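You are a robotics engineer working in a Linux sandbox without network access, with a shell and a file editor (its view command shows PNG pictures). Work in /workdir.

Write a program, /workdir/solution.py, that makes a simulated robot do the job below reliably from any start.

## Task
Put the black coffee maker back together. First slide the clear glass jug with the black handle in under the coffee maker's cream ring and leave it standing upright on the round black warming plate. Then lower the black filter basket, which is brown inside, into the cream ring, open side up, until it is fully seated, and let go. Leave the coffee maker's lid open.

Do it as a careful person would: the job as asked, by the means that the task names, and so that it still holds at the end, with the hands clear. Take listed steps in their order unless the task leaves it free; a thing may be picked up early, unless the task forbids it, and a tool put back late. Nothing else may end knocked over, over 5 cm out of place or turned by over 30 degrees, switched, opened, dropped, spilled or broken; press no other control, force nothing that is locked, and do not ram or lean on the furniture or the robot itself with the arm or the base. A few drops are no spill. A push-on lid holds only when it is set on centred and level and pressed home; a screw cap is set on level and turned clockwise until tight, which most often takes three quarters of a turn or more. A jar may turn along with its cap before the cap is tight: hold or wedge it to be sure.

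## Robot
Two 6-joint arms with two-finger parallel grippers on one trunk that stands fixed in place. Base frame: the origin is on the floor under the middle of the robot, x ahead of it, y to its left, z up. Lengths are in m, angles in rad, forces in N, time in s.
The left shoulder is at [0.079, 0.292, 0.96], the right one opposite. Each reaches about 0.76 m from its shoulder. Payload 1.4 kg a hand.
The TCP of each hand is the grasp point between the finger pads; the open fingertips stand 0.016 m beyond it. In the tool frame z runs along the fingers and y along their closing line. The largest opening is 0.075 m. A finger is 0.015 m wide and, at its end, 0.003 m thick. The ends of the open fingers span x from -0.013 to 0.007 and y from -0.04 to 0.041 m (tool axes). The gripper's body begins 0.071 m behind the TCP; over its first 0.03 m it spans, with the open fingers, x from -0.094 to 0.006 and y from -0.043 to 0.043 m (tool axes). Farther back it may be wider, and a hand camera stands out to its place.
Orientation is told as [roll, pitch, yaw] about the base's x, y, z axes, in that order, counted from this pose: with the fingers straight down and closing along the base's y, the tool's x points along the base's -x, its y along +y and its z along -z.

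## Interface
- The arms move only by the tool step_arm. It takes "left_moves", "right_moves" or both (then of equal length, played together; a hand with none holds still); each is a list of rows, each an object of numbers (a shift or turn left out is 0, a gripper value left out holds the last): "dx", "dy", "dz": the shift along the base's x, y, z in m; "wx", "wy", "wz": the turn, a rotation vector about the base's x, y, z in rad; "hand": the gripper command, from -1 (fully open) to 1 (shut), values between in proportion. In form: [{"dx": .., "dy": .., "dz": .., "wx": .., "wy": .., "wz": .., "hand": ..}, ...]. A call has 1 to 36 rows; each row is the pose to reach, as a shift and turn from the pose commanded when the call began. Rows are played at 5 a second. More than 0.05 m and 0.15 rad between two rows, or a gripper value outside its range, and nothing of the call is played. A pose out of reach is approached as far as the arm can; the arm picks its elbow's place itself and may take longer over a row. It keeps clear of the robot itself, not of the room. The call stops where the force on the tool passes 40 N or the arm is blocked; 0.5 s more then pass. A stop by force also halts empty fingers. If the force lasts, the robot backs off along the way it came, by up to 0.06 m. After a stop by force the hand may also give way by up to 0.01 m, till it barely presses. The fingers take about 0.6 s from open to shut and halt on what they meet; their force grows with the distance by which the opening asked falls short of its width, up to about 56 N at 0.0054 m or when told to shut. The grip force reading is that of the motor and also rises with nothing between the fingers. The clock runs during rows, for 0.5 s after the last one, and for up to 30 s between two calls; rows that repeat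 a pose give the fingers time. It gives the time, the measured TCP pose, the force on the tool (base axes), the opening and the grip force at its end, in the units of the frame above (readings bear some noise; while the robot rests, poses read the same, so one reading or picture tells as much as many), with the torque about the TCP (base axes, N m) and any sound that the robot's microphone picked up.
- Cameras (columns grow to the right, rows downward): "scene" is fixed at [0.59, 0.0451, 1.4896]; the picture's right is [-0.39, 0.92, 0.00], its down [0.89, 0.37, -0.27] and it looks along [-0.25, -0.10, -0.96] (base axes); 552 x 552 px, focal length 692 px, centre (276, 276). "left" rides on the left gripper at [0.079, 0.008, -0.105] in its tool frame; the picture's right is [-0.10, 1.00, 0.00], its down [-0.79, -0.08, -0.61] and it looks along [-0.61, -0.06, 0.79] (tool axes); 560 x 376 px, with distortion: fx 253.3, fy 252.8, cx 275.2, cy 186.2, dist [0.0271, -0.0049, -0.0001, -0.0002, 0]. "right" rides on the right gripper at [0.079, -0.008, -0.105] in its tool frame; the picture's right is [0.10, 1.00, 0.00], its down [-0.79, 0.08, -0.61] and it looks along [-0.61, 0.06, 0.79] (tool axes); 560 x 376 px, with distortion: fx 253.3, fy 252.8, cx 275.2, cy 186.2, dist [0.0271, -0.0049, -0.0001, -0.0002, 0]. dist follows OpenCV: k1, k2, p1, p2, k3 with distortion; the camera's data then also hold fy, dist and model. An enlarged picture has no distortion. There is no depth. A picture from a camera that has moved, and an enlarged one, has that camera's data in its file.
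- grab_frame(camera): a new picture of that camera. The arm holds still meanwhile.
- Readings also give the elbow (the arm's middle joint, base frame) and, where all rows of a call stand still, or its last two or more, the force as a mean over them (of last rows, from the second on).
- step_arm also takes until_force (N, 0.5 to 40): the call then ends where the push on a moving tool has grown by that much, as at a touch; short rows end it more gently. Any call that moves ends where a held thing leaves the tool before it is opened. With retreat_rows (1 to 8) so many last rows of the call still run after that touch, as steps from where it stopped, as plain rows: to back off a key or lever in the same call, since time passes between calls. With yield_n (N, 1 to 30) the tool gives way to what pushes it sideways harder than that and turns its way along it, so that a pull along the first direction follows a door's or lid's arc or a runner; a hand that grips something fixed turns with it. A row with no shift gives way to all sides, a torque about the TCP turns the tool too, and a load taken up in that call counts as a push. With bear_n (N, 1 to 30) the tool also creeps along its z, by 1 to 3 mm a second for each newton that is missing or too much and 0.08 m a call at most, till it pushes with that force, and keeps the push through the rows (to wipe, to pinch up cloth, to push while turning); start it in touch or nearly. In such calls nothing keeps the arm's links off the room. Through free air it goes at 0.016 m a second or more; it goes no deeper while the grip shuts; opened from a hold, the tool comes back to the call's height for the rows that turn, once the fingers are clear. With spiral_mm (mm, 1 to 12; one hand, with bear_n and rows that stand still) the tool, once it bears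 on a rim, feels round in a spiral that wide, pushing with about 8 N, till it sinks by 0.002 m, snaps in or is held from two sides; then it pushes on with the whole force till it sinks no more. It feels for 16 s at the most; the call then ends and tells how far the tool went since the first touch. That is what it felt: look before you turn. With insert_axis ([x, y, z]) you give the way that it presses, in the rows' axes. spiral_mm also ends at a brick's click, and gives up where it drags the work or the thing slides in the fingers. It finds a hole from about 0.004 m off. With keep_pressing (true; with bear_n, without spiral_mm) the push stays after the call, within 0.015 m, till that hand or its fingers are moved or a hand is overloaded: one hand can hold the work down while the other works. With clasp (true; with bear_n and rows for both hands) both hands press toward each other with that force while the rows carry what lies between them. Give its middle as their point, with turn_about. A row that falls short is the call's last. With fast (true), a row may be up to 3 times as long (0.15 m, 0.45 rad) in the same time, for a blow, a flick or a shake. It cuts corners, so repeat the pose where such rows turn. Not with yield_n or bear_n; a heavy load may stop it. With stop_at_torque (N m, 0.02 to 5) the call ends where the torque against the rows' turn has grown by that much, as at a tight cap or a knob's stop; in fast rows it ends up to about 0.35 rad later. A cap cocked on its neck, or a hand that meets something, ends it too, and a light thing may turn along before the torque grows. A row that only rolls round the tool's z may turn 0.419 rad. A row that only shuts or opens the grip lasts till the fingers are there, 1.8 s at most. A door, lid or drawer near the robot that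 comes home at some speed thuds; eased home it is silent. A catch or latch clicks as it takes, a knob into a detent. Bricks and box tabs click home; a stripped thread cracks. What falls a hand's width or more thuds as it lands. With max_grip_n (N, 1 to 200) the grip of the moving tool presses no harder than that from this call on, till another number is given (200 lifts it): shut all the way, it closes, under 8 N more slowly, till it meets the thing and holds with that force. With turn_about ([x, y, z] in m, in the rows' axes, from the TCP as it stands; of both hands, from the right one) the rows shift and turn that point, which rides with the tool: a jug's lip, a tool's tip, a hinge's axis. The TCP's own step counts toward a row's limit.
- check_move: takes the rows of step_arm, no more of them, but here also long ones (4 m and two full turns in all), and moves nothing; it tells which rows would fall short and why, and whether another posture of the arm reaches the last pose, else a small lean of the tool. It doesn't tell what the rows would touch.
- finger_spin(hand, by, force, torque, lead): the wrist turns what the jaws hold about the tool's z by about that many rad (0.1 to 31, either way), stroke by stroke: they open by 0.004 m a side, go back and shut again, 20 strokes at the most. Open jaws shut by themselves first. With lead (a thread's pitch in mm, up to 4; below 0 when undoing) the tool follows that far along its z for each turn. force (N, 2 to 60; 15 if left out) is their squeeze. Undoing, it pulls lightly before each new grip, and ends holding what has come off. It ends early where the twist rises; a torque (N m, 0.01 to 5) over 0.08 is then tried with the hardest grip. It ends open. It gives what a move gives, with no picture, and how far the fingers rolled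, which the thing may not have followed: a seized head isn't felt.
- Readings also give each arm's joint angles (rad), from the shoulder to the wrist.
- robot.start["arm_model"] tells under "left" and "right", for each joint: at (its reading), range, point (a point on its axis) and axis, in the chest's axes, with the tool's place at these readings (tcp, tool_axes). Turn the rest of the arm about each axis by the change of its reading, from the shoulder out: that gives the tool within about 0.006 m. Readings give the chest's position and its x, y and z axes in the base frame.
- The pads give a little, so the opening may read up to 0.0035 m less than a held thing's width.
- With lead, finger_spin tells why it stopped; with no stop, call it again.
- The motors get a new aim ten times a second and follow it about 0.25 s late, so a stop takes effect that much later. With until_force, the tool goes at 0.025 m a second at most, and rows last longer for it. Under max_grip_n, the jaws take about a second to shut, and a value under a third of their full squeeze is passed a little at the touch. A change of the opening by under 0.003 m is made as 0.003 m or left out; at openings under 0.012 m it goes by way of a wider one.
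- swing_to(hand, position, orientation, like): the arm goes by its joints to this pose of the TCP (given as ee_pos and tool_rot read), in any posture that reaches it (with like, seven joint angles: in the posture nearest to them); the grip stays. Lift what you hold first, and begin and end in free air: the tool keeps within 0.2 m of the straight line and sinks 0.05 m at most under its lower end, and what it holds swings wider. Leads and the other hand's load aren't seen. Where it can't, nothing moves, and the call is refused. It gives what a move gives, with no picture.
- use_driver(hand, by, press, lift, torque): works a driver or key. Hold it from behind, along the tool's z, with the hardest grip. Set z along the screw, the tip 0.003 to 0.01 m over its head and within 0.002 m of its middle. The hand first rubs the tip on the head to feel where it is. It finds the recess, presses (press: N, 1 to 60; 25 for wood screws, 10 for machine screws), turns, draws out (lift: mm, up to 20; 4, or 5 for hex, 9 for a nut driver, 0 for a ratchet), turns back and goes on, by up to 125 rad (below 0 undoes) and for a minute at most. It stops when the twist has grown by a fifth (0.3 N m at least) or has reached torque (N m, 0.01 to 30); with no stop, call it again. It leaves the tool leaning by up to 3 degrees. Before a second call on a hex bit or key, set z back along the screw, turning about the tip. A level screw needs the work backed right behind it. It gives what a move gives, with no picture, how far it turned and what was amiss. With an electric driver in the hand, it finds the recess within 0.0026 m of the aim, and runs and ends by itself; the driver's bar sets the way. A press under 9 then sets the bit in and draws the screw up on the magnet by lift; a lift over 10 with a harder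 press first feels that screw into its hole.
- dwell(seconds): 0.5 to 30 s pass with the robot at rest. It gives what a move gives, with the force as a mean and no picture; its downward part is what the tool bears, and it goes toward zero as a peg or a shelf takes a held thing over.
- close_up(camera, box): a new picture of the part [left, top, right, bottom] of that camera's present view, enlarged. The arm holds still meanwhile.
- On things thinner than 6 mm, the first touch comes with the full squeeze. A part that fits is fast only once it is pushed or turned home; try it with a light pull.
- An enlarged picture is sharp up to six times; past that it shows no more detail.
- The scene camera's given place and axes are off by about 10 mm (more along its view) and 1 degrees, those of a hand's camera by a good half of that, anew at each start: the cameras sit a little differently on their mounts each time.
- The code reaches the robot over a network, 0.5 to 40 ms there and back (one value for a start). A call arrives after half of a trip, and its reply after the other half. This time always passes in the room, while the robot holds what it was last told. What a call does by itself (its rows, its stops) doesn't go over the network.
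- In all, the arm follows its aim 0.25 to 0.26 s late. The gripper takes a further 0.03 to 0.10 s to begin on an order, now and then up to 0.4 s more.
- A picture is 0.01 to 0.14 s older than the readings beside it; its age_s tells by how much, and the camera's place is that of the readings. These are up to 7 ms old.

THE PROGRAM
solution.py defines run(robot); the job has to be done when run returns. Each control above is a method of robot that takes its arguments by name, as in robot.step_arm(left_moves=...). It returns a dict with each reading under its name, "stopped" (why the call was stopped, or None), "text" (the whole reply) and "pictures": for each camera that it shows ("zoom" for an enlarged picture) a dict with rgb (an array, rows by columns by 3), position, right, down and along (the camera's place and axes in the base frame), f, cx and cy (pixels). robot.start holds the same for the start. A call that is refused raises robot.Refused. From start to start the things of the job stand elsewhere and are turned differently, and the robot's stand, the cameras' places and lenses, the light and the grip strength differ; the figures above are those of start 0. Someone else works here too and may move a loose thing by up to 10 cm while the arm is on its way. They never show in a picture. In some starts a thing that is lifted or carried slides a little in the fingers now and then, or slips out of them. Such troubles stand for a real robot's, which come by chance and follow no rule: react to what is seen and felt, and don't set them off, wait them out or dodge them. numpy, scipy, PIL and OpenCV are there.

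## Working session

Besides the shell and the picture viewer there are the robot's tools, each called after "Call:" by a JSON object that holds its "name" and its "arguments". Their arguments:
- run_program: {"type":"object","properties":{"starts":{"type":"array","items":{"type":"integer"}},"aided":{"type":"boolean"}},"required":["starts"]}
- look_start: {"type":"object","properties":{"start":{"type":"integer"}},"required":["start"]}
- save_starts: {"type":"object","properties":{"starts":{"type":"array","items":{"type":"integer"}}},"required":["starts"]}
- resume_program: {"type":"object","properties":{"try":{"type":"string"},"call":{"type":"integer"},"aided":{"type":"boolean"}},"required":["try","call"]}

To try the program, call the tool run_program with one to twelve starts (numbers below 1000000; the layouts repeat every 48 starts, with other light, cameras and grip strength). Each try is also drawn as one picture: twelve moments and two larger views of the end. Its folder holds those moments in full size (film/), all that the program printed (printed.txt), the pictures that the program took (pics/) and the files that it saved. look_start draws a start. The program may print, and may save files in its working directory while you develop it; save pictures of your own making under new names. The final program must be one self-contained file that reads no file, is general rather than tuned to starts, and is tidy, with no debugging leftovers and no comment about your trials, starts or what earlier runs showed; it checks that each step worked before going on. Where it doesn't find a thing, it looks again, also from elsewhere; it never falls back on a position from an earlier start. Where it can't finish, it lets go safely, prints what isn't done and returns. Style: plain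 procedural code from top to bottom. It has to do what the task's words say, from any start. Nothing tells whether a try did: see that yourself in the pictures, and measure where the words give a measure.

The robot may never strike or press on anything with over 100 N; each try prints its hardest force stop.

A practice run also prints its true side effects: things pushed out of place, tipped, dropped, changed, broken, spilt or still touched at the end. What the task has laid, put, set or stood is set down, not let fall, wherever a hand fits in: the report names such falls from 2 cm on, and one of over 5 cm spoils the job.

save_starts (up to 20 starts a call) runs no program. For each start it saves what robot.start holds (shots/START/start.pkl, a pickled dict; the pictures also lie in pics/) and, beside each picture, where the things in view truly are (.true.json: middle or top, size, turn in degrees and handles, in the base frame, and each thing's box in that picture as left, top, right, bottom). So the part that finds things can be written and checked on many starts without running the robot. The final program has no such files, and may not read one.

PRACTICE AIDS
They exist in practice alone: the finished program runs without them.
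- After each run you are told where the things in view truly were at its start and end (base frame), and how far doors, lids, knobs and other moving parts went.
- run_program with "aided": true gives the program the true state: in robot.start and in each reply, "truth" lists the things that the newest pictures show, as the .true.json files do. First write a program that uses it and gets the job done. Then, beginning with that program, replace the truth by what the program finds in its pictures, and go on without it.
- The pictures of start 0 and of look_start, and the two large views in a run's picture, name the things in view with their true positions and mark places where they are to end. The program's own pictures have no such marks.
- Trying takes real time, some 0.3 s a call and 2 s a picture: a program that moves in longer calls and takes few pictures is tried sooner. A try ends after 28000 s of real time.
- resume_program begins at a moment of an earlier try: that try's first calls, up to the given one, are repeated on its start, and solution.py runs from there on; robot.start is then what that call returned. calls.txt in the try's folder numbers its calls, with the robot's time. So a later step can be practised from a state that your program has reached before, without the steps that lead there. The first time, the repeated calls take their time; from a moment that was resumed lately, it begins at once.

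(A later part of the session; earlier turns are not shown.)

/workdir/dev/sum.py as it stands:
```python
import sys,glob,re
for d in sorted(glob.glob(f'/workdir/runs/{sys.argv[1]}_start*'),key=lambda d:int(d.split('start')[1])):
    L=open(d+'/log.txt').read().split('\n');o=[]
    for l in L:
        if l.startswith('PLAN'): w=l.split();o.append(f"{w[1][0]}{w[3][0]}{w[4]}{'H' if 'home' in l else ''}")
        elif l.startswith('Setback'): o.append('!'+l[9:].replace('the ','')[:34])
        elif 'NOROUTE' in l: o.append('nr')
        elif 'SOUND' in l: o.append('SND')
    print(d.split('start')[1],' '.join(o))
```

```bash
cd /workdir && wc -l src/*.py solution.py && python dev/sum.py 019 && cat dev/build.py dev/fk.sh
```

```text
   148 src/p1_frames.py
   145 src/p2_shapes.py
   439 src/p3_see.py
   315 src/p4_plan.py
   360 src/p5_move.py
  1473 solution.py
  2880 total
2 jr#6 jl#2H bl#4H
10 jr#38 jl#4H bl#43H
17 jr#11 jl#2H bl#37H
19 jr#8 jl#2H !stopped in row 8 (left hand): held jl#3H bl#43H !basket cannot be set down as it is bl#43H
20 jr#7 !jug cannot be set down as it is he jr#7 jl#2H !jug cannot be set down as it is he jl#2H bl#4H
21 jr#4 !stopped in row 6 (right hand): hel jr#6 jl#4H bl#4H
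22 jl#7 !jug is not where it was jl#0H !jug is not seen in fingers jl#0H jl#2H bl#25H
23 jr#6 !jug is not where it was jr#7 !jug is not in fingers jr#8 !jug is not where it was jr#31 jl#4H bl#43H
24 jr#10 jl#4H bl#2H
25 jr#6 jl#4H !jug is not where it was jr#8 jl#5H bl#4H
26 jl#8 jl#2H !jug cannot be set down as it is he jl#2H bl#4H !basket is not where it was bl#3H
27 jr#8 jl#2H !jug has slid in fingers jl#2 jl#3H br#16 bl#10H
import glob,sys,re
s=''.join(open(f).read() for f in sorted(glob.glob('/workdir/src/p[0-9]_*.py')))
if 'final' in sys.argv: s=re.sub(r'(?m)^ *if DEBUG.*\n','',s)
else: s+=open('/workdir/dev/debug.py').read()
open('/workdir/solution.py','w').write(s);compile(s,'solution.py','exec');print(s.count('\n'),'lines')
export OMP_NUM_THREADS=1; (python /workdir/dev/fakerun.py "range($1,$2,2)" > /tmp/a.txt 2>&1 & python /workdir/dev/fakerun.py "range($1+1,$2,2)" > /tmp/b.txt 2>&1; wait); cat /tmp/a.txt /tmp/b.txt | tr '\n' ' ' | sed -E 's/rows [0-9]+ /\n/g' | sed 's/Setback: //g' | sort -n > /tmp/c.txt; grep -cE "Done" /tmp/c.txt; grep -E "NOROUTE|Not|no |Error" /tmp/c.txt | tr -s ' '| cut -c1-${3:-420}
```

```bash
cd /workdir && cat src/p5_move.py
```

```text
# ---------------------------------------------------------------- moving and looking

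FRICTION = np.array([0.003, 0.009, 0.0055, 0.0055, 0.0045, 0.004])      # how far each joint trails its command
STIFFNESS = np.array([80, 80, 80, 10, 10, 10])      # N m per rad
WEIGHT = {"jug": 3.4, "basket": 1.0}


class Setback(Exception):
    """A step did not go as planned; the job goes on from what is seen next."""


def finger_order(width):
    return 1 - 2 * width / OPEN


def apart(a, b):
    """Distance and angle between two poses."""
    return np.linalg.norm(a[:3, 3] - b[:3, 3]), np.linalg.norm(rotvec(a[:3, :3].T @ b[:3, :3]))


def step(s, hand, rows):
    """One call of step_arm, after which the readings and the doubt about the arm's play are renewed."""
    before = readings(s, hand)
    reply = s.robot.step_arm(**{hand + "_moves": rows})
    s.read.update(reply)
    k, kept = SLOT[hand + " play"], np.exp(-np.linalg.norm(readings(s, hand) - before) / 0.8)
    s.x[k] *= kept
    s.cov[k, :] *= kept
    s.cov[:, k] *= kept
    loosen(s, hand + " play", PLAY * np.sqrt(1 - kept ** 2))
    if reply["stopped"]:
        s.friction[hand] = np.zeros(6)
        raise Setback(reply["stopped"])


def command(s, hand, q, weight):
    """The tool pose to ask for so that the joints come to rest at q under the weight of the held thing."""
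    arm, name = s.arm[hand], held(s, hand)
    moved = links(arm, q)
    centre = put(moved[-1] @ arm.tool @ (inv(grip(s, name)) if name else np.eye(4)), 0.06 * Z[None])[0]
    levers = [np.cross(centre - put(T, p[None])[0], -Z) @ T[:3, :3] @ axis
              for T, p, axis in zip(moved, arm.point, arm.axis)]
    return tool_pose(arm, q - weight * np.array(levers) / STIFFNESS)


def glide(s, hand, poses, pace=0.012, width=None, weight=None):
    """Move the tool through true poses, at most `pace` metres a row, making up for friction and sag.
    On the way the fingers go to `width`, and the hand takes up or hands over a load till it bears `weight`."""
    arm = s.arm[hand]
    way = np.r_[[readings(s, hand)], joints(s, hand, np.array(poses))].clip(*arm.range.T)
    tools = tool_pose(arm, way)
    spans = np.array([apart(a, b) for a, b in zip(tools, tools[1:])]) / (pace, min(3.5 * pace, 0.08))
    passed = np.r_[0, np.cumsum(spans.max(1) + 1e-6)]
    weight = s.weight[hand] if weight is None else weight
    t = np.linspace(0, 1, int(1.3 * passed[-1] + abs(weight - s.weight[hand])) + 2)[1:]
    path = np.stack([np.interp(passed[-1] * (t - 0.04 * np.sin(2 * np.pi * t)), passed, q) for q in way.T], 1)
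    for part in np.array_split(path, 1 + len(path) // 34):
        last, lead, rows = readings(s, hand), s.friction[hand], []
        origin = command(s, hand, last + lead, s.weight[hand])
        for q in [*part, part[-1]]:
            last, lead = q, np.clip(lead + 4 * (q - last), -FRICTION, FRICTION)
            s.weight[hand] += np.clip(weight - s.weight[hand], -1, 1)
            T = command(s, hand, q + lead, s.weight[hand])
            shift = np.r_[T[:3, 3] - origin[:3, 3], rotvec(T[:3, :3] @ origin[:3, :3].T)]
            rows.append(dict(zip(("dx", "dy", "dz", "wx", "wy", "wz"), shift.tolist())))
        if width is not None:
            rows[0]["hand"] = finger_order(width)
        step(s, hand, rows)
        s.friction[hand] = np.clip(last + lead - readings(s, hand), -FRICTION, FRICTION)
        short, askew = apart(tool_pose(arm, last), tool_pose(arm, readings(s, hand)))
        if DEBUG: moved(s, hand, last, len(rows))
        if held(s, hand):
            check_hold(s, hand, held(s, hand))
        if short > 0.04 or askew > 0.2:
            s.caution = min(s.caution + 0.01, 0.03)
            raise Setback(f"the {hand} arm fell {short:.3f} m short")


def settle(s, hand, T, within=0.002, tries=4):
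    """Bring the tool to a pose close by, correcting until the readings say that it is there."""
    for _ in range(tries):
        short, askew = apart(pose(s, hand), T)
        if short < within and askew < 6 * within:
            break
        glide(s, hand, [T])


def fingers(s, hand, width):
    step(s, hand, [{"hand": finger_order(width)}] * 4)


def look(s, hand):
    return digest(s, hand, s.robot.grab_frame(camera=hand)["pictures"][hand])


def go_to_lookout(s, hand, poses):
    """Take an empty hand to one of the best of these poses, or else back beside its shoulder."""
    side = 1 if hand == "left" else -1
    for T in [*poses[:1], *poses[4:30:12], frame((0.28, 0.33 * side, 0.86), pointing(-0.4 * side, 70 * DEG))]:
        way = empty_route(s, hand, T, OPEN, other_arm(s, hand))
        if way is not None:
            glide(s, hand, way[1:], 0.03, OPEN)
            return


def look_around(s, hand, target, attempt):
    """Look at a point from high up; each attempt does so from another side."""
    if not held(s, hand):
        inward = 1 if hand == "right" else -1
        azimuths = inward * (np.array([-15, 0, 15]) + (30, 65, 0, 45)[attempt % 4]) * DEG
        poses = lookouts(s, hand, target, other_arm(s, hand), azimuths)
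        go_to_lookout(s, hand, poses[poses[:, 2, 3] > 0.72])
    return look(s, hand)


def survey(s):
    """Look with both hands until the machine, the tables, the basket and the jug are seen. Returns what is not."""
    unseen = set(LOOSE)
    for attempt in range(4):
        for hand, name in (("right", "table"), ("left", "machine")):
            name = next((n for n in (name, "machine", "ring") if n in s.base), None)
            ahead = np.array([0.5, 0.12 if hand == "left" else -0.12, 0.48])
            target = (pose(s, name)[:3, 3] + ahead) / 2 if name else ahead
            shares = look_around(s, hand, target + 0.07 * Z, attempt)
            unseen -= {n for n in LOOSE if (shares[n] or 0) > (0.55 if in_place(s, n) else 0.62)}
        missing = [name for name in ("machine", "table", "stand") if name not in s.base] + sorted(unseen)
        if not missing and min(s.turn_seen.get(name, 0) for name in ROUND) > 6:
            break
    return missing


# ---------------------------------------------------------------- the steps of the job

def in_place(s, name):
    if not {name, "machine"} <= set(obstacles(s)):
        return False
    T = inv(pose(s, "machine")) @ pose(s, name)
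    allowed = 0.015 if name == "jug" and in_place(s, "basket") else 0.008
    return np.hypot(*T[:2, 3]) < allowed and abs(T[2, 3] - SEAT[name]) < 0.004 and tilt_of(T) < 4 * DEG


def stand_by(s, hand, target, tools, balls):
    """Bring the idle hand to where it sees a thing at the target pose and is out of the other hand's way."""
    keep_off = np.concatenate([occupied(s, OTHER[hand], T, balls) for T in tools])
    go_to_lookout(s, hand, lookouts(s, hand, target[:3, 3] + 0.06 * Z, keep_off))


def look_for_change(s, hand, name, needed=True):
    """Look, and raise a setback unless the loose things still stand where they were and the named one is seen."""
    were = {n: pose(s, n) for n in obstacles(s) if n in LOOSE}
    share = look(s, hand)[name]
    for n, was in were.items():
        shift, angle = apart(was, pose(s, n))
        if shift > 0.018 or angle > 15 * DEG:
            raise Setback(f"the {n} is not where it was")
    if (share or 0) < 0.55 and (needed or share is not None):
        raise Setback(f"the {name} is not seen where it was")


def check_hold(s, hand, name):
    if not 0.0015 < opening(s, hand) < 0.022:
        raise Setback(f"the {name} is not in the fingers")


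def look_at_load(s, hand, name, both=True):
    shares = [look(s, h)[name] or 0 for h in ((OTHER[hand], hand) if both else (hand,))]
    if max(shares) < 0.55:
        raise Setback(f"the {name} is not seen in the fingers")


def approach(s, hand, name, before, other):
    """The empty hand's way to a pose that is given in a thing's frame."""
    way = empty_route(s, hand, pose(s, name) @ before, GAPE, other)
    if way is None:
        raise Setback(f"no clear way to the {name}")
    return way


def take(s, hand, name, number):
    """Grasp a thing and lift it a little."""
    grasp = GRASPS[name][0][number]
    before = frame(GRASPS[name][1][number]) @ grasp
    way = approach(s, hand, name, before, other_arm(s, hand))
    far = np.nonzero(np.linalg.norm(way[:, :3, 3] - way[-1, :3, 3], axis=1) > 0.06)[0]
    if len(far) > 1:
        glide(s, hand, way[1:far[-1] + 1], 0.03, GAPE)
        look_for_change(s, hand, name, False)
        way = approach(s, hand, name, before, other_arm(s, hand))
    glide(s, hand, way[1:], 0.02, GAPE)
    look_for_change(s, hand, name)
    settle(s, hand, pose(s, name) @ before, 0.004)
    s.trail[hand] = [pose(s, hand)]
    glide(s, hand, [pose(s, name) @ grasp])
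    look_for_change(s, hand, name)
    settle(s, hand, pose(s, name) @ grasp)
    fingers(s, hand, 0.0)
    check_hold(s, hand, name)
    goal = lifted(s, name)
    assume(s, name, inv(pose(s, hand)) @ pose(s, name), np.repeat([0.003, 3 * DEG], 3), hand)
    s.trail[hand], s.grasp_number = [], number
    glide(s, hand, [goal @ grip(s, name)], 0.008, weight=WEIGHT[name])
    look_at_load(s, hand, name)
    if not has_slid(s, name):
        settle(s, hand, goal @ grip(s, name), 0.006, 2)


def has_slid(s, name):
    """Whether the fingers have come so far towards the rim, or round the handle, that the hold is poor."""
    meant, now = GRASPS[name][0][s.grasp_number], grip(s, name)
    return now[2, 3] - meant[2, 3] > 0.012 or np.linalg.norm(now[2, :3] - meant[2, :3]) > 20 * DEG


def bring(s, hand, name, way):
    """Take the held thing along a way of the tool, in stretches, with a look at it after each."""
    stretch = np.cumsum(np.linalg.norm(np.diff(way[:, :3, 3], axis=0), axis=1))
    stretch = (stretch / (stretch[-1] + 1e-6) * np.ceil(stretch[-1] / 0.13)).astype(int)
    held_as = grip(s, name)
    for k in np.unique(stretch):
        if k > stretch[0]:
            look(s, hand)
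            shift, angle = apart(held_as, grip(s, name))
            if shift > 0.012 or angle > 8 * DEG:
                raise Setback(f"the {name} has slid in the fingers")
        glide(s, hand, way[1:][stretch == k], 0.02)


def let_go(s, hand, name, T, away):
    """Set the held thing down at T, open the fingers and draw them away."""
    settle(s, hand, raised(T, 0.005) @ grip(s, name), 0.002, 3)
    glide(s, hand, [raised(T, -0.001) @ grip(s, name)], 0.004)
    glide(s, hand, [raised(T, -0.001) @ grip(s, name)], weight=0.0)
    here = pose(s, name)
    fingers(s, hand, GAPE)
    assume(s, name, upright((*here[:2, 3], T[2, 3]), yaw_of(here)), standing(0.004, 4 * DEG))
    if name == "basket" and in_machine(s, name):
        loosen(s, name, np.repeat([0.003, 4 * DEG], 3))
    out = frame(T[:3, :3] @ away) @ pose(s, hand)
    s.trail[hand] = [out]
    glide(s, hand, [out])
    settle(s, hand, out, 0.006, 1)
    s.trail[hand] = []
    look(s, hand)
    look(s, OTHER[hand])


def deliver(s, hand, name, spot):
    """Carry the held thing to a spot on the table or, without one, into the machine, and leave it there."""
    found = delivery(s, hand, name, grip(s, name), pose(s, name), spot, other_arm(s, hand))
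    if found is None:
        raise Setback(f"no clear way for the {name}")
    anchor = "machine" if spot is None else "table"
    steps = inv(pose(s, anchor)) @ found[0]
    bring(s, hand, name, found[1])
    if spot is None:
        tools = [pose(s, hand), *(found[0] @ grip(s, name))]
        stand_by(s, OTHER[hand], found[0][-1], tools, loaded_balls(name, grip(s, name)))
    for k, T in enumerate(steps[:-1]):
        if k:
            s.trail[hand].append(pose(s, hand))
            glide(s, hand, [pose(s, anchor) @ T @ grip(s, name)])
        look_at_load(s, hand, name, k in (0, len(steps) - 2))
        tools = pose(s, anchor) @ steps[k:] @ grip(s, name)
        if margins(s, hand, tools, obstacles(s, name), hand_balls(GAPE)).min() < -0.002:
            raise Setback(f"the {name} cannot be set down as it is held now")
        settle(s, hand, tools[0], 0.003)
    let_go(s, hand, name, pose(s, anchor) @ steps[-1], LEAVE[name] if spot is None else GRASPS[name][1][s.grasp_number])


def put_aside(s, name):
    """Stand a held thing on the table nearby, even if it cannot be seen."""
    hand = s.parent[name]
    go_to_lookout(s, OTHER[hand], [])
    found = resting_place(s, name)
    if found is None:
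        raise Setback(f"there is no room to set the {name} down")
    spot, grasp, hanging = found
    way = loaded_route(s, hand, name, grip(s, name), pose(s, name), raised(spot @ hanging, LIFT), other_arm(s, hand))
    if way is None:
        raise Setback(f"no clear way to set the {name} down")
    bring(s, hand, name, way)
    if tilt_of(hanging) > 3 * DEG:
        glide(s, hand, [spot @ hanging @ grip(s, name), spot @ grasp], 0.006, weight=WEIGHT[name] / 2)
        assume(s, name, inv(grasp), np.repeat([0.004, 5 * DEG], 3), hand)
    look(s, hand)
    let_go(s, hand, name, spot, GRASPS[name][1][s.grasp_number])


def carry(s, name):
    """Carry a thing one stage further: to a better spot on the table, or into the machine."""
    cost, hand, number, spot = plan(s, name)
    if DEBUG: planned(s, name, cost, hand, number, spot)
    if not np.isfinite(cost):
        if s.parent[name]:
            return put_aside(s, name)
        raise Setback(f"there is no way to carry the {name}")
    s.tried[name, hand][number] += 0.6
    if s.parent[name]:
        grasp, start, way_there = grip(s, name), pose(s, name), []
    else:
        grasp, start = GRASPS[name][0][number], lifted(s, name)
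        way_there = approach(s, hand, name, frame(GRASPS[name][1][number]) @ grasp, None)[::3]
    found = delivery(s, hand, name, grasp, start, spot, None)
    if found is None:
        raise Setback(f"no clear way for the {name}")
    steps, way = found
    stand_by(s, OTHER[hand], start, [*way_there, *way[::3], *(steps @ grasp)], loaded_balls(name, grasp))
    if not s.parent[name]:
        look_for_change(s, OTHER[hand], name, False)
        take(s, hand, name, number)
    if has_slid(s, name) and not in_machine(s, name):
        return put_aside(s, name)
    return deliver(s, hand, name, spot)


def back_off(s):
    """After a setback, take the hands out of close quarters the way they came, and open the empty ones."""
    for hand in HANDS:
        name, trail = held(s, hand), s.trail[hand]
        s.trail[hand] = []
        if name and opening(s, hand) < 0.0015:
            here = pose(s, name)
            away = LEAVE[name] if in_machine(s, name) else 0.05 * Z
            level = HEIGHT["machine"] + SEAT[name] if in_machine(s, name) else HEIGHT[name]
            assume(s, name, upright((*here[:2, 3], level), yaw_of(here)), standing(0.01, 10 * DEG))
            trail, s.weight[hand] = [frame(here[:3, :3] @ away) @ pose(s, hand)], 0.0
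        if not held(s, hand) and opening(s, hand) < GAPE - 0.005:
            fingers(s, hand, GAPE)
        if trail:
            glide(s, hand, trail[::-1])


def run(robot):
    s = new_state(robot)
    if DEBUG: begin(s)
    for hand in HANDS:
        digest(s, hand, robot.start["pictures"][hand])
    missing, searches = [], 0
    for attempts_left in range(26, 0, -1):
        try:
            back_off(s)
            missing = survey(s)
            searches = searches + 1 if missing else 0
            to_do = [name for name in ("jug", "basket") if not in_place(s, name)]
            in_hand = [name for name in LOOSE if s.parent.get(name)]
            give_up = searches > 2 or attempts_left < 5
            if in_hand and (give_up or missing):
                put_aside(s, in_hand[0])
            elif give_up or not to_do:
                break
            elif not missing:
                carry(s, (in_hand + to_do)[0])
        except (Setback, robot.Refused) as why:
            print("Setback:", why)
            if DEBUG: log("Setback:", why)
    if missing:
        print("Not seen:", ", ".join(missing))
    to_do = [name for name in ("jug", "basket") if not in_place(s, name)]
    print("Not done, as not in the coffee maker: " + ", ".join(to_do) if to_do else "Done.")
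```

```bash
cd /workdir && cat src/p4_plan.py src/p1_frames.py
```

```text
# ---------------------------------------------------------------- reach and clearance

def distance(name, points):
    """From points in a thing's frame to its solids."""
    x0, x1, y, z0, z1, r = np.array(SOLIDS[name], "f").T
    points = points.astype("f")[..., None]
    dx = abs(points[..., 0, :] - (x0 + x1) / 2) - (x1 - x0) / 2 + r
    dy = abs(points[..., 1, :]) - y + r
    dz = abs(points[..., 2, :] - (z0 + z1) / 2) - (z1 - z0) / 2
    flat = np.sqrt(dx.clip(0) ** 2 + dy.clip(0) ** 2) + np.maximum(dx, dy).clip(None, 0) - r
    return (np.sqrt(flat.clip(0) ** 2 + dz.clip(0) ** 2) + np.maximum(flat, dz).clip(None, 0)).min(-1)


def obstacles(s, *without):
    return {name: pose(s, name) for name in things(s) if name not in without and not s.parent[name]}


def clearance(around, centres, radii):
    gaps = [(distance(name, put(inv(T), centres)) - radii).min(-1) for name, T in around.items()]
    return np.min([np.ones(centres.shape[:-2]), *gaps], 0)


def leeway(around, centres, radii):
    """How far balls are inside the space taken to be free: near the shoulders, and from there to the tables."""
    flat = centres[..., :2]
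    inside = [0.4 - np.linalg.norm(flat - (0.08, y), axis=-1) for y in (-0.29, 0.29)]
    for end in (T[:2, 3] for name, T in around.items() if name in ("table", "machine", "ring")):
        nearest = (flat @ end / (end @ end)).clip(0, 1)[..., None] * end
        inside.append(0.25 - np.linalg.norm(flat - nearest, axis=-1))
    return (np.max(inside, 0) - radii).min(-1)


def arm_balls(arm, moved):
    elbow, cuff, motor, wrist = (put(moved[i], p[None]) for i, p in
                                 ((1, arm.point[2]), (2, arm.point[3]), (3, arm.point[4]), (3, arm.wrist)))
    forearm = elbow + np.array([[0.2], [0.4], [0.6], [0.8]]) * (cuff - elbow)
    return np.concatenate([forearm, cuff, wrist, cuff + motor - wrist], -2), np.array([0.03] * 4 + [0.043, 0.044, 0.049])


def hand_balls(width):
    return np.r_[finger_balls(width), BALLS["palm"]]


def moved_balls(T, balls):
    return np.c_[put(T, balls[:, :3]), balls[:, 3]]


def loaded_balls(name, grasp):
    return np.r_[hand_balls(0.015), moved_balls(inv(grasp), BALLS[name])]


def occupied(s, hand, T, balls):
    """Balls that cover an arm with its tool at T, and the given ones that ride on the tool."""
    arm = s.arm[hand]
    return np.r_[np.c_[arm_balls(arm, links(arm, joints_for(arm, T)))], moved_balls(T, balls)]


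def joints(s, hand, T):
    """The joint readings at which the tool truly is at T."""
    arm = s.arm[hand]
    q = joints_for(arm, nudged(T, -tool_error(hand, s.x))) - s.x[SLOT[hand]]
    return arm.at + (q - arm.at) / (1 + s.x[SLOT[hand + " slope"]])


def margins(s, hand, T, around, balls, other=None):
    """For a stack of tool poses, what is left (in metres or the like) to the joints' ends, to the robot's
    body, to the things around and to the unknown room. other: balls of the other arm to stay away from."""
    arm = s.arm[hand]
    q = np.array([joints_for(arm, T), joints(s, hand, T)])
    left = np.ones((len(T), 4))
    left[:, 0] = np.min([0.16 * (q - arm.range[:, 0]).min(2), 0.16 * (arm.range[:, 1] - q).min(2),
                         0.07 * (q[..., 2] - 0.45), 0.16 * (2.65 - q[..., 2])], (0, 1))
    k = left[:, 0] > 0
    limbs, sizes = arm_balls(arm, links(arm, q[:, k]))
    centres, radii = np.concatenate([*limbs, put(T[k], balls[:, :3])], 1), np.r_[sizes, sizes, balls[:, 3]]
    left[k, 1] = 2 * ((distance("body", centres) - radii).min(1) - 0.045)
    left[k, 2] = clearance(around, centres, radii)
    left[k, 3] = 0.02 + leeway(around, centres, radii)
    if other is not None:
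        for ball, radius in zip(centres.swapaxes(0, 1), radii):
            left[k, 1] = np.minimum(left[k, 1], (cdist(ball, other[:, :3]) - other[:, 3]).min(1) - radius - 0.04)
    left[:, 1] -= s.caution
    return left


def penalty(left):
    return ((0.03 - left).clip(0) / 0.02) ** 2


def strain(left):
    """The cost of having these margins; infinite where one is too small."""
    return np.where(left.min(-1) > 0.005, penalty(left).sum(-1), np.inf)


def route(s, hand, start, goal, balls, around, other, up=None):
    """Tool poses of a clear way from start to goal, or None. up: a direction in the tool frame to keep upright.
    The straight way is bent by sine waves in x, y, z and yaw, improved step by step from several first guesses."""
    arm, t = s.arm[hand], np.linspace(0, 1, 29)[:, None]
    way = tool_pose(arm, (1 - t) * joints_for(arm, start) + t * joints_for(arm, goal))
    way[:, :3, 3] = (1 - t) * start[:3, 3] + t * goal[:3, 3]
    if up is not None:
        up = way[:, :3, :3] @ up
        way[:, :3, :3] = turn(np.cross(up, unit((1 - t) * up[0] + t * up[-1]))) @ way[:, :3, :3]
    waves = np.sin(np.pi * t * np.arange(1, 7))
    wanted = (0.03, 0.03, 0.04 if up is None else 0.06, 0.03)
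    stiffness = np.repeat(200 * np.arange(1, 7) ** 2, 4)
    probes = 0.003 * np.r_[np.zeros((1, 4)), np.eye(4)][:, None, None]
    for first in (np.outer([0, 0.12], np.eye(4)[2]), s.random.normal((0, 0, 0.08, 0), 0.08, (8, 4))):
        sizes = np.zeros((len(first), 6, 4))
        sizes[:, 0] = first
        for stride in np.geomspace(0.05, 0.001, 18):
            bend = waves @ sizes + probes
            ways = frame(way[:, :3, 3] + bend[..., :3], turn(Z, 4 * bend[..., 3]) @ way[:, :3, :3])
            left = margins(s, hand, ways.reshape(-1, 4, 4), around, balls, other).reshape(bend.shape)
            lack = 1.5 * (1 - left / wanted).clip(0) + 200 * (0.014 - left).clip(0)
            gain = np.einsum("tk,dntm->nkdtm", waves, (lack[1:] - lack[0]) / 0.003).reshape(len(first), 24, -1)
            lack, flat = lack[0].reshape(len(first), -1, 1), sizes.reshape(len(first), -1, 1)
            cost = (lack ** 2).sum((1, 2)) + flat[..., 0] ** 2 @ stiffness
            change = np.linalg.solve(gain @ gain.swapaxes(1, 2) + np.diag(stiffness),
                                     gain @ lack + stiffness[:, None] * flat).reshape(sizes.shape)
            sizes -= change * stride / np.maximum(stride, np.linalg.norm(change, axis=(1, 2), keepdims=True))
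        left = left[0, cost.argmin()]
        if (left > np.minimum(left[0] - 0.002 + 0.04 * t, (left[-1] - 0.002).clip(0, 0.008))).all():
            return ways[0, cost.argmin()]
    if DEBUG: no_route(s, hand, ways[0, cost.argmin()], left, other, up)
    return None


def other_arm(s, hand):
    other = OTHER[hand]
    name = held(s, other)
    return occupied(s, other, pose(s, other), loaded_balls(name, grip(s, name)) if name else hand_balls(OPEN))


def empty_route(s, hand, goal, width, other):
    return route(s, hand, pose(s, hand), goal, hand_balls(width), obstacles(s), other)


def loaded_route(s, hand, name, grasp, start, goal, other):
    """The tool's way for carrying a thing, held by this grasp, from one of its poses to another."""
    balls = loaded_balls(name, grasp)
    return route(s, hand, start @ grasp, goal @ grasp, balls, obstacles(s, name), other, grasp[2, :3])


def lookouts(s, hand, target, keep_off, azimuths=np.arange(-90, 91, 15) * DEG):
    """Tool poses from which the hand's camera has a good view of the target, best first."""
    azimuth, pitch, far = grid(azimuths, np.arange(40, 91, 10) * DEG, np.arange(0.26, 0.63, 0.04))
    R = pointing(azimuth, pitch)
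    mount = s.base[hand + " camera"]
    sight = R @ mount[:3, :3] @ unit(np.array([0, -0.33, 1]))
    T = frame(target - far[:, None] * sight - R @ mount[:3, 3], R)
    left = margins(s, hand, T, obstacles(s), hand_balls(OPEN), keep_off) - (0, 0, 0.03, 0)
    along = ((target - keep_off[:, :3]) @ sight.T).clip(0.05, far)
    aside = np.linalg.norm(target - along[..., None] * sight - keep_off[:, None, :3], axis=-1) - keep_off[:, 3:]
    cost = strain(left) + 10 * far + 30 * (0.08 - aside.min(0)).clip(0) + 2 * abs(pitch - 65 * DEG)
    return T[np.argsort(cost)[:np.isfinite(cost).sum()]]


# ---------------------------------------------------------------- choosing grasps and places

def wall_grasps(azimuths, radius, height, lean, cost):
    """Pinches of a round wall from above; the hand slants along the wall."""
    return [(frame(radius * heading(a) + height * Z, turn(heading(a - np.pi / 2), lean) @ pointing(a + side, p * DEG)),
             0.055 * Z, cost + (0.4 if p < 55 else 0))
            for a in np.array(azimuths) * DEG for side in (-np.pi / 2, np.pi / 2) for p in (48, 62, 76)]


def make_grasps():
    """Rows of the tool's pose in the thing's frame, the shift from there that frees the fingers, and a cost."""
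    jug = [(frame((0.092, 0, 0.085), pointing(np.pi, p * DEG)), away, 0.0)
           for p in (20, 25, 30) for away in (0.06 * Z, 0.04 * X + 0.015 * Z)]
    jug += [(frame((0.091, 0, z), pointing(np.pi, p * DEG)), 0.055 * Z, 0.0)
            for p, z in ((40, 0.09), (52, 0.095), (64, 0.099))]
    jug += wall_grasps((60, 90, 120, 150, 210, 240, 270, 300), 0.052, 0.122, 12 * DEG, 1.0)
    basket = wall_grasps(range(60, 301, 30), 0.05, 0.083, 0.0, 0.0)
    return {name: [np.array(column) for column in zip(*rows)] for name, rows in (("jug", jug), ("basket", basket))}


GRASPS = make_grasps()
OPEN = 0.075
GAPE = 0.044        # opening of the fingers on their way to a grasp and from it
LIFT = 0.03         # how high a thing is lifted off the table
HOVER = 0.011       # how high the jug's foot is over the plate while it slides in
LEAVE = {"jug": 0.04 * X, "basket": 0.05 * Z}       # the hand's way out after letting go in the machine


def in_machine(s, name):
    """Whether the jug is at least partly under the ring, or the basket in it."""
    return gap(pose(s, name), pose(s, "machine")) < {"jug": 0.12, "basket": 0.05}[name]


def lifted(s, name):
    """A standing thing's pose after it has been lifted."""
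    if name == "jug" and in_machine(s, name):
        return upright((*pose(s, name)[:2, 3], HEIGHT["machine"] + HOVER), yaw_of(pose(s, name)))
    return raised(pose(s, name), LIFT)


def tool_costs(s, hand, name, tools):
    """Cost of passing through sets of tool poses (..., steps, 4, 4), the thing itself left aside."""
    flat = tools.reshape(-1, *tools.shape[-3:])
    cost, around = np.zeros(len(flat)), obstacles(s, name)
    for step in range(flat.shape[1]):
        k = np.isfinite(cost)
        cost[k] += strain(margins(s, hand, flat[k, step], around, hand_balls(GAPE))) / flat.shape[1]
    return cost.reshape(tools.shape[:-3])


def load_costs(s, name, poses, *without):
    balls = BALLS[name]
    return strain(clearance(obstacles(s, name, *without), put(poses, balls[:, :3]), balls[:, 3])[..., None])


def grasp_costs(s, hand, name, spots, above, grasps, away):
    """Cost of taking a thing from each spot to the pose above it, or the other way, with each grasp."""
    ways = np.broadcast_arrays(spots[:, None], spots[:, None] @ frame(away), above[:, None])
    return tool_costs(s, hand, name, np.stack(ways, 2) @ grasps[:, None])


def table_spots(s, name):
    """Poses in which a thing could stand on the table, and the cost of each."""
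    table = pose(s, "table")
    x, y, yaw = grid(*[np.arange(-2, 3) * 0.042] * 2, np.arange(0, 360, 15) * DEG)
    spots = upright(table[:3, 3] + np.c_[x, y, 0 * x], yaw)
    cost = load_costs(s, name, spots, "table", "stand") + 3 * gap(spots, pose(s, name)) + 40 * (x * x + y * y)
    k = np.isfinite(cost) & (np.hypot(x, y) < 0.1)
    return spots[k], cost[k]


def home_costs(s, hand, name, grasps):
    """The ways of a thing into the machine (its poses, step by step) and the cost of each with each grasp."""
    machine, now = pose(s, "machine"), pose(s, name)
    if name == "jug":
        side, yaw, way_in = grid((-1, 1), np.arange(30, 81, 5) * DEG, np.arange(-45, 46, 15) * DEG)
        yaw = side * yaw
        steps = np.stack([r * heading(way_in) + HOVER * Z for r in (0.16, 0.105, 0.05, 0)] + [0 * heading(yaw)], 1)
    else:
        yaw = np.arange(-110, 111, 10) * DEG
        steps = np.multiply.outer(SEAT[name] + np.array([0.078, 0.025, 0]), Z)[None]
    ways = machine @ upright(steps, yaw[:, None])
    cost = 0.3 * abs(yaw) + 4 * (gap(ways[:, 0], now) - gap(ways[:, 0], now).min())
    if in_machine(s, name):
        ways, cost = ways[:, -2:], 3 * abs(wrap(yaw_of(ways[:, 0]) - yaw_of(now)))
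    else:
        cost += load_costs(s, name, ways[:, :-1], "machine", "stand").mean(1) + load_costs(s, name, ways[:, 0])
    passed = np.concatenate([ways, ways[:, -1:] @ frame(LEAVE[name])], 1)
    return ways, tool_costs(s, hand, name, passed[:, None] @ grasps[:, None]) + cost[:, None]


def plan(s, name):
    """The next carry of a thing: (cost, hand, grasp number, spot). Spot None means into the machine;
    otherwise it is first stood elsewhere on the table, where it can be taken better."""
    grasps, away, liking = (column.copy() for column in GRASPS[name])
    take = {h: s.tried[name, h].copy() for h in HANDS}
    holder = s.parent[name]
    for h in HANDS:
        if holder:
            grasps[s.grasp_number] = grip(s, name)
            take[h] += np.where((np.arange(len(grasps)) == s.grasp_number) & (h == holder), 0, np.inf)
        else:
            take[h] += liking + grasp_costs(s, h, name, pose(s, name)[None], lifted(s, name)[None], grasps, away)[0]
    home = {h: home_costs(s, h, name, grasps)[1].min(0) for h in HANDS}
    options = [((take[h] + home[h]).min(), h, (take[h] + home[h]).argmin(), None) for h in HANDS]
    spots, stand = table_spots(s, name)
    if len(spots) and min(option[0] for option in options) > 3.5:
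        there = {h: np.full((len(spots), len(grasps)), np.inf) for h in HANDS}
        for h in HANDS:
            k = np.isfinite(np.minimum(take[h], home[h]))
            there[h][:, k] = grasp_costs(s, h, name, spots, raised(spots, LIFT), grasps[k], away[k])
        onward = np.min([(there[h] + liking + home[h]).min(1) for h in HANDS], 0)
        for h in HANDS:
            total = take[h] + there[h] + (2.5 + stand + np.minimum(onward, 20))[:, None]
            spot, number = np.unravel_index(total.argmin(), total.shape)
            options.append((total.min(), h, number, spots[spot]))
    return min(options, key=lambda option: option[0])


def delivery(s, hand, name, grasp, start, spot, other):
    """The last steps of a thing to a spot or into the machine and the tool's way to the first of them, or None."""
    if spot is None:
        ways, cost = home_costs(s, hand, name, grasp[None])
        ways = ways[np.argsort(cost[:, 0])[:min(3, np.isfinite(cost).sum())]]
    else:
        ways = [np.array([raised(spot, LIFT), spot])]
    for steps in ways:
        if spot is None and in_machine(s, name):
            return steps, np.array([start, steps[0]]) @ grasp
        way = loaded_route(s, hand, name, grasp, start, raised(steps[0], 0.004), other)
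        if way is not None:
            return steps, way
    return None


def resting_place(s, name):
    """The nearest spot on the table for a held thing, and the tool's pose in the thing's frame once it stands.
    If it hangs so askew that the hand cannot right it, it has to swing upright about the lowest point of its
    foot; the third result is its pose before that, in the spot's frame. None if there is no such place."""
    hand, now, held_as = s.parent[name], pose(s, name), grip(s, name)
    meant, away = (column[s.grasp_number] for column in GRASPS[name][:2])
    foot = FOOT[name] * heading(np.arange(0, 360, 15) * DEG)
    spots, cost = table_spots(s, name)
    cost += 20 * gap(spots, now) + 2 * abs(wrap(yaw_of(spots) - yaw_of(now))) + s.random.uniform(0, 1, len(spots))
    best, least = None, np.inf
    for grasp, extra in ((held_as, 0), (frame(held_as[:3, 3], meant[:3, :3]), 1)):
        hanging = grasp @ inv(held_as)
        swung = put(hanging, foot)
        hanging = frame((foot - swung)[swung[:, 2].argmin()]) @ hanging
        above = raised(spots @ hanging, LIFT)
        tools = np.stack([above @ held_as, spots @ grasp, spots @ frame(away) @ grasp], 1)
        total = cost + extra + load_costs(s, name, above) + tool_costs(s, hand, name, tools)
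        if total.min(initial=np.inf) < least:
            best, least = (spots[total.argmin()], grasp, hanging), total.min()
    return best
"""Put the coffee maker back together: the jug onto the warming plate, then the basket into the ring.

Shape models of the things are fitted to the edges in the hand cameras' pictures. One Kalman filter
keeps the things' poses together with the errors of the joint readings and the cameras' mounts.
Grasps and ways are chosen for reach and clearance, and each step is checked in a new picture.
"""
from types import SimpleNamespace

import cv2
import numpy as np
from scipy.spatial.distance import cdist
from scipy.spatial.transform import Rotation

HANDS = ("left", "right")
OTHER = {"left": "right", "right": "left"}
X, Y, Z = np.eye(3)
DEG = np.pi / 180


# ---------------------------------------------------------------- frames (all take stacks as well)

def unit(v):
    return v / (np.linalg.norm(v, axis=-1, keepdims=True) + 1e-12)


def turn(axis, angle=1.0):
    """Rotation matrix for the rotation vector axis * angle."""
    v = np.asarray(axis, float) * np.asarray(angle, float)[..., None]
    a = np.linalg.norm(v, axis=-1)[..., None, None]
    k = np.cross(np.eye(3), unit(v)[..., None, :])
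    return np.eye(3) + np.sin(a) * k + (1 - np.cos(a)) * k @ k


def rotvec(R):
    return Rotation.from_matrix(R).as_rotvec()


def frame(p=(0, 0, 0), R=np.eye(3)):
    p = np.asarray(p, float)
    T = np.zeros(np.broadcast_shapes(p.shape[:-1], R.shape[:-2]) + (4, 4))
    T[..., :3, :3], T[..., :3, 3], T[..., 3, 3] = R, p, 1
    return T


def inv(T):
    R = T[..., :3, :3].swapaxes(-1, -2)
    return frame(-(R @ T[..., :3, 3:])[..., 0], R)


def put(T, points):
    return points @ T[..., :3, :3].swapaxes(-1, -2) + T[..., None, :3, 3]


def nudged(T, x):
    """A pose shifted and turned on the spot by six numbers in the base's axes."""
    return frame(T[..., :3, 3] + x[..., :3], turn(x[..., 3:]) @ T[..., :3, :3])


def raised(T, height):
    return frame(np.multiply.outer(height, Z)) @ T


def upright(p, yaw):
    return frame(p, turn(Z, yaw))


def yaw_of(T):
    return np.arctan2(T[..., 1, 0], T[..., 0, 0])


def tilt_of(T):
    return np.arccos(np.clip(T[..., 2, 2], -1, 1))


def heading(yaw):
    return np.stack([np.cos(yaw), np.sin(yaw), 0 * yaw], -1)


def wrap(angle):
    return (angle + np.pi) % (2 * np.pi) - np.pi


def pointing(yaw, pitch):
    """Tool axes for fingers that point towards yaw and down by pitch, closing level."""
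    return turn(Z, yaw) @ turn(Y, np.asarray(pitch) + np.pi / 2)


def grid(*axes):
    return [a.ravel() for a in np.meshgrid(*axes, indexing="ij")]


# ---------------------------------------------------------------- arm kinematics

JOINTS = [0, 1, 3, 4, 5, 6]


def arm_model(start, hand):
    told = start["arm_model"][hand]
    chest = frame(start["chest position"], np.array(start["chest axes"]).T)
    point = put(chest, np.array(told["point"])[JOINTS])
    axis = unit(np.array(told["axis"])[JOINTS] @ chest[:3, :3].T)
    tool = chest @ frame(told["tcp"], Rotation.from_matrix(np.array(told["tool_axes"]).T).as_matrix())
    across = np.cross(axis[5], np.cross(axis[4], axis[5]))
    wrist = point[4] + axis[4] * ((point[5] - point[4]) @ across) / (axis[4] @ across)
    return SimpleNamespace(at=np.array(told["at"])[JOINTS], range=np.array(told["range"])[JOINTS],
                           point=point, axis=axis, tool=tool, wrist=wrist)


def links(arm, q):
    """How each link has moved from the model's posture, from the shoulder out."""
    moved = [np.eye(4)]
    for i in range(6):
        R = turn(arm.axis[i], q[..., i] - arm.at[i])
        moved.append(moved[-1] @ frame(arm.point[i] - R @ arm.point[i], R))
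    return moved[1:]


def tool_pose(arm, q):
    return links(arm, q)[-1] @ arm.tool


def angle_about(axis, a, b):
    return np.arctan2(np.cross(a, b) @ axis, (a * b).sum(-1) - (a @ axis) * (b @ axis))


def joints_for(arm, T):
    """Joint angles for a tool pose, elbow up. Out of reach, the elbow comes out straight."""
    base, shoulder, elbow, cuff = arm.point[:4]
    swivel, bend, _, _, wag, roll = arm.axis
    motion = T @ inv(arm.tool)
    wrist = put(motion, arm.wrist[None])[..., 0, :]
    first = angle_about(swivel, arm.wrist - base, wrist - base)
    back = turn(swivel, -first)
    wrist = base + (back @ (wrist - base)[..., None])[..., 0]
    R = back @ motion[..., :3, :3]
    side = bend @ np.cross(wag, roll)
    fifth = (np.arcsin(np.clip((R @ roll) @ bend, -1, 1)) - np.arcsin(roll @ bend)) * np.sign(side)
    pitch = angle_about(bend, turn(wag, fifth) @ roll, R @ roll)
    sixth = angle_about(roll, wag, ((turn(bend, pitch) @ turn(wag, fifth)).swapaxes(-1, -2) @ R) @ wag)
    span = wrist - turn(bend, pitch) @ (arm.wrist - cuff) - shoulder
    upper, fore = elbow - shoulder, cuff - elbow
    cosine = ((span ** 2).sum(-1) - upper @ upper - fore @ fore) / (2 * np.sqrt((upper @ upper) * (fore @ fore)))
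    bent = angle_about(bend, upper, fore)
    third = np.arccos(np.clip(cosine, -1, 1)) * np.sign(bent) - bent
    second = angle_about(bend, upper + turn(bend, third) @ fore, span)
    q = arm.at + np.stack([first, second, third, pitch - second - third, fifth, sixth], -1)
    middle = arm.range.mean(1)
    return middle + wrap(q - middle)
```

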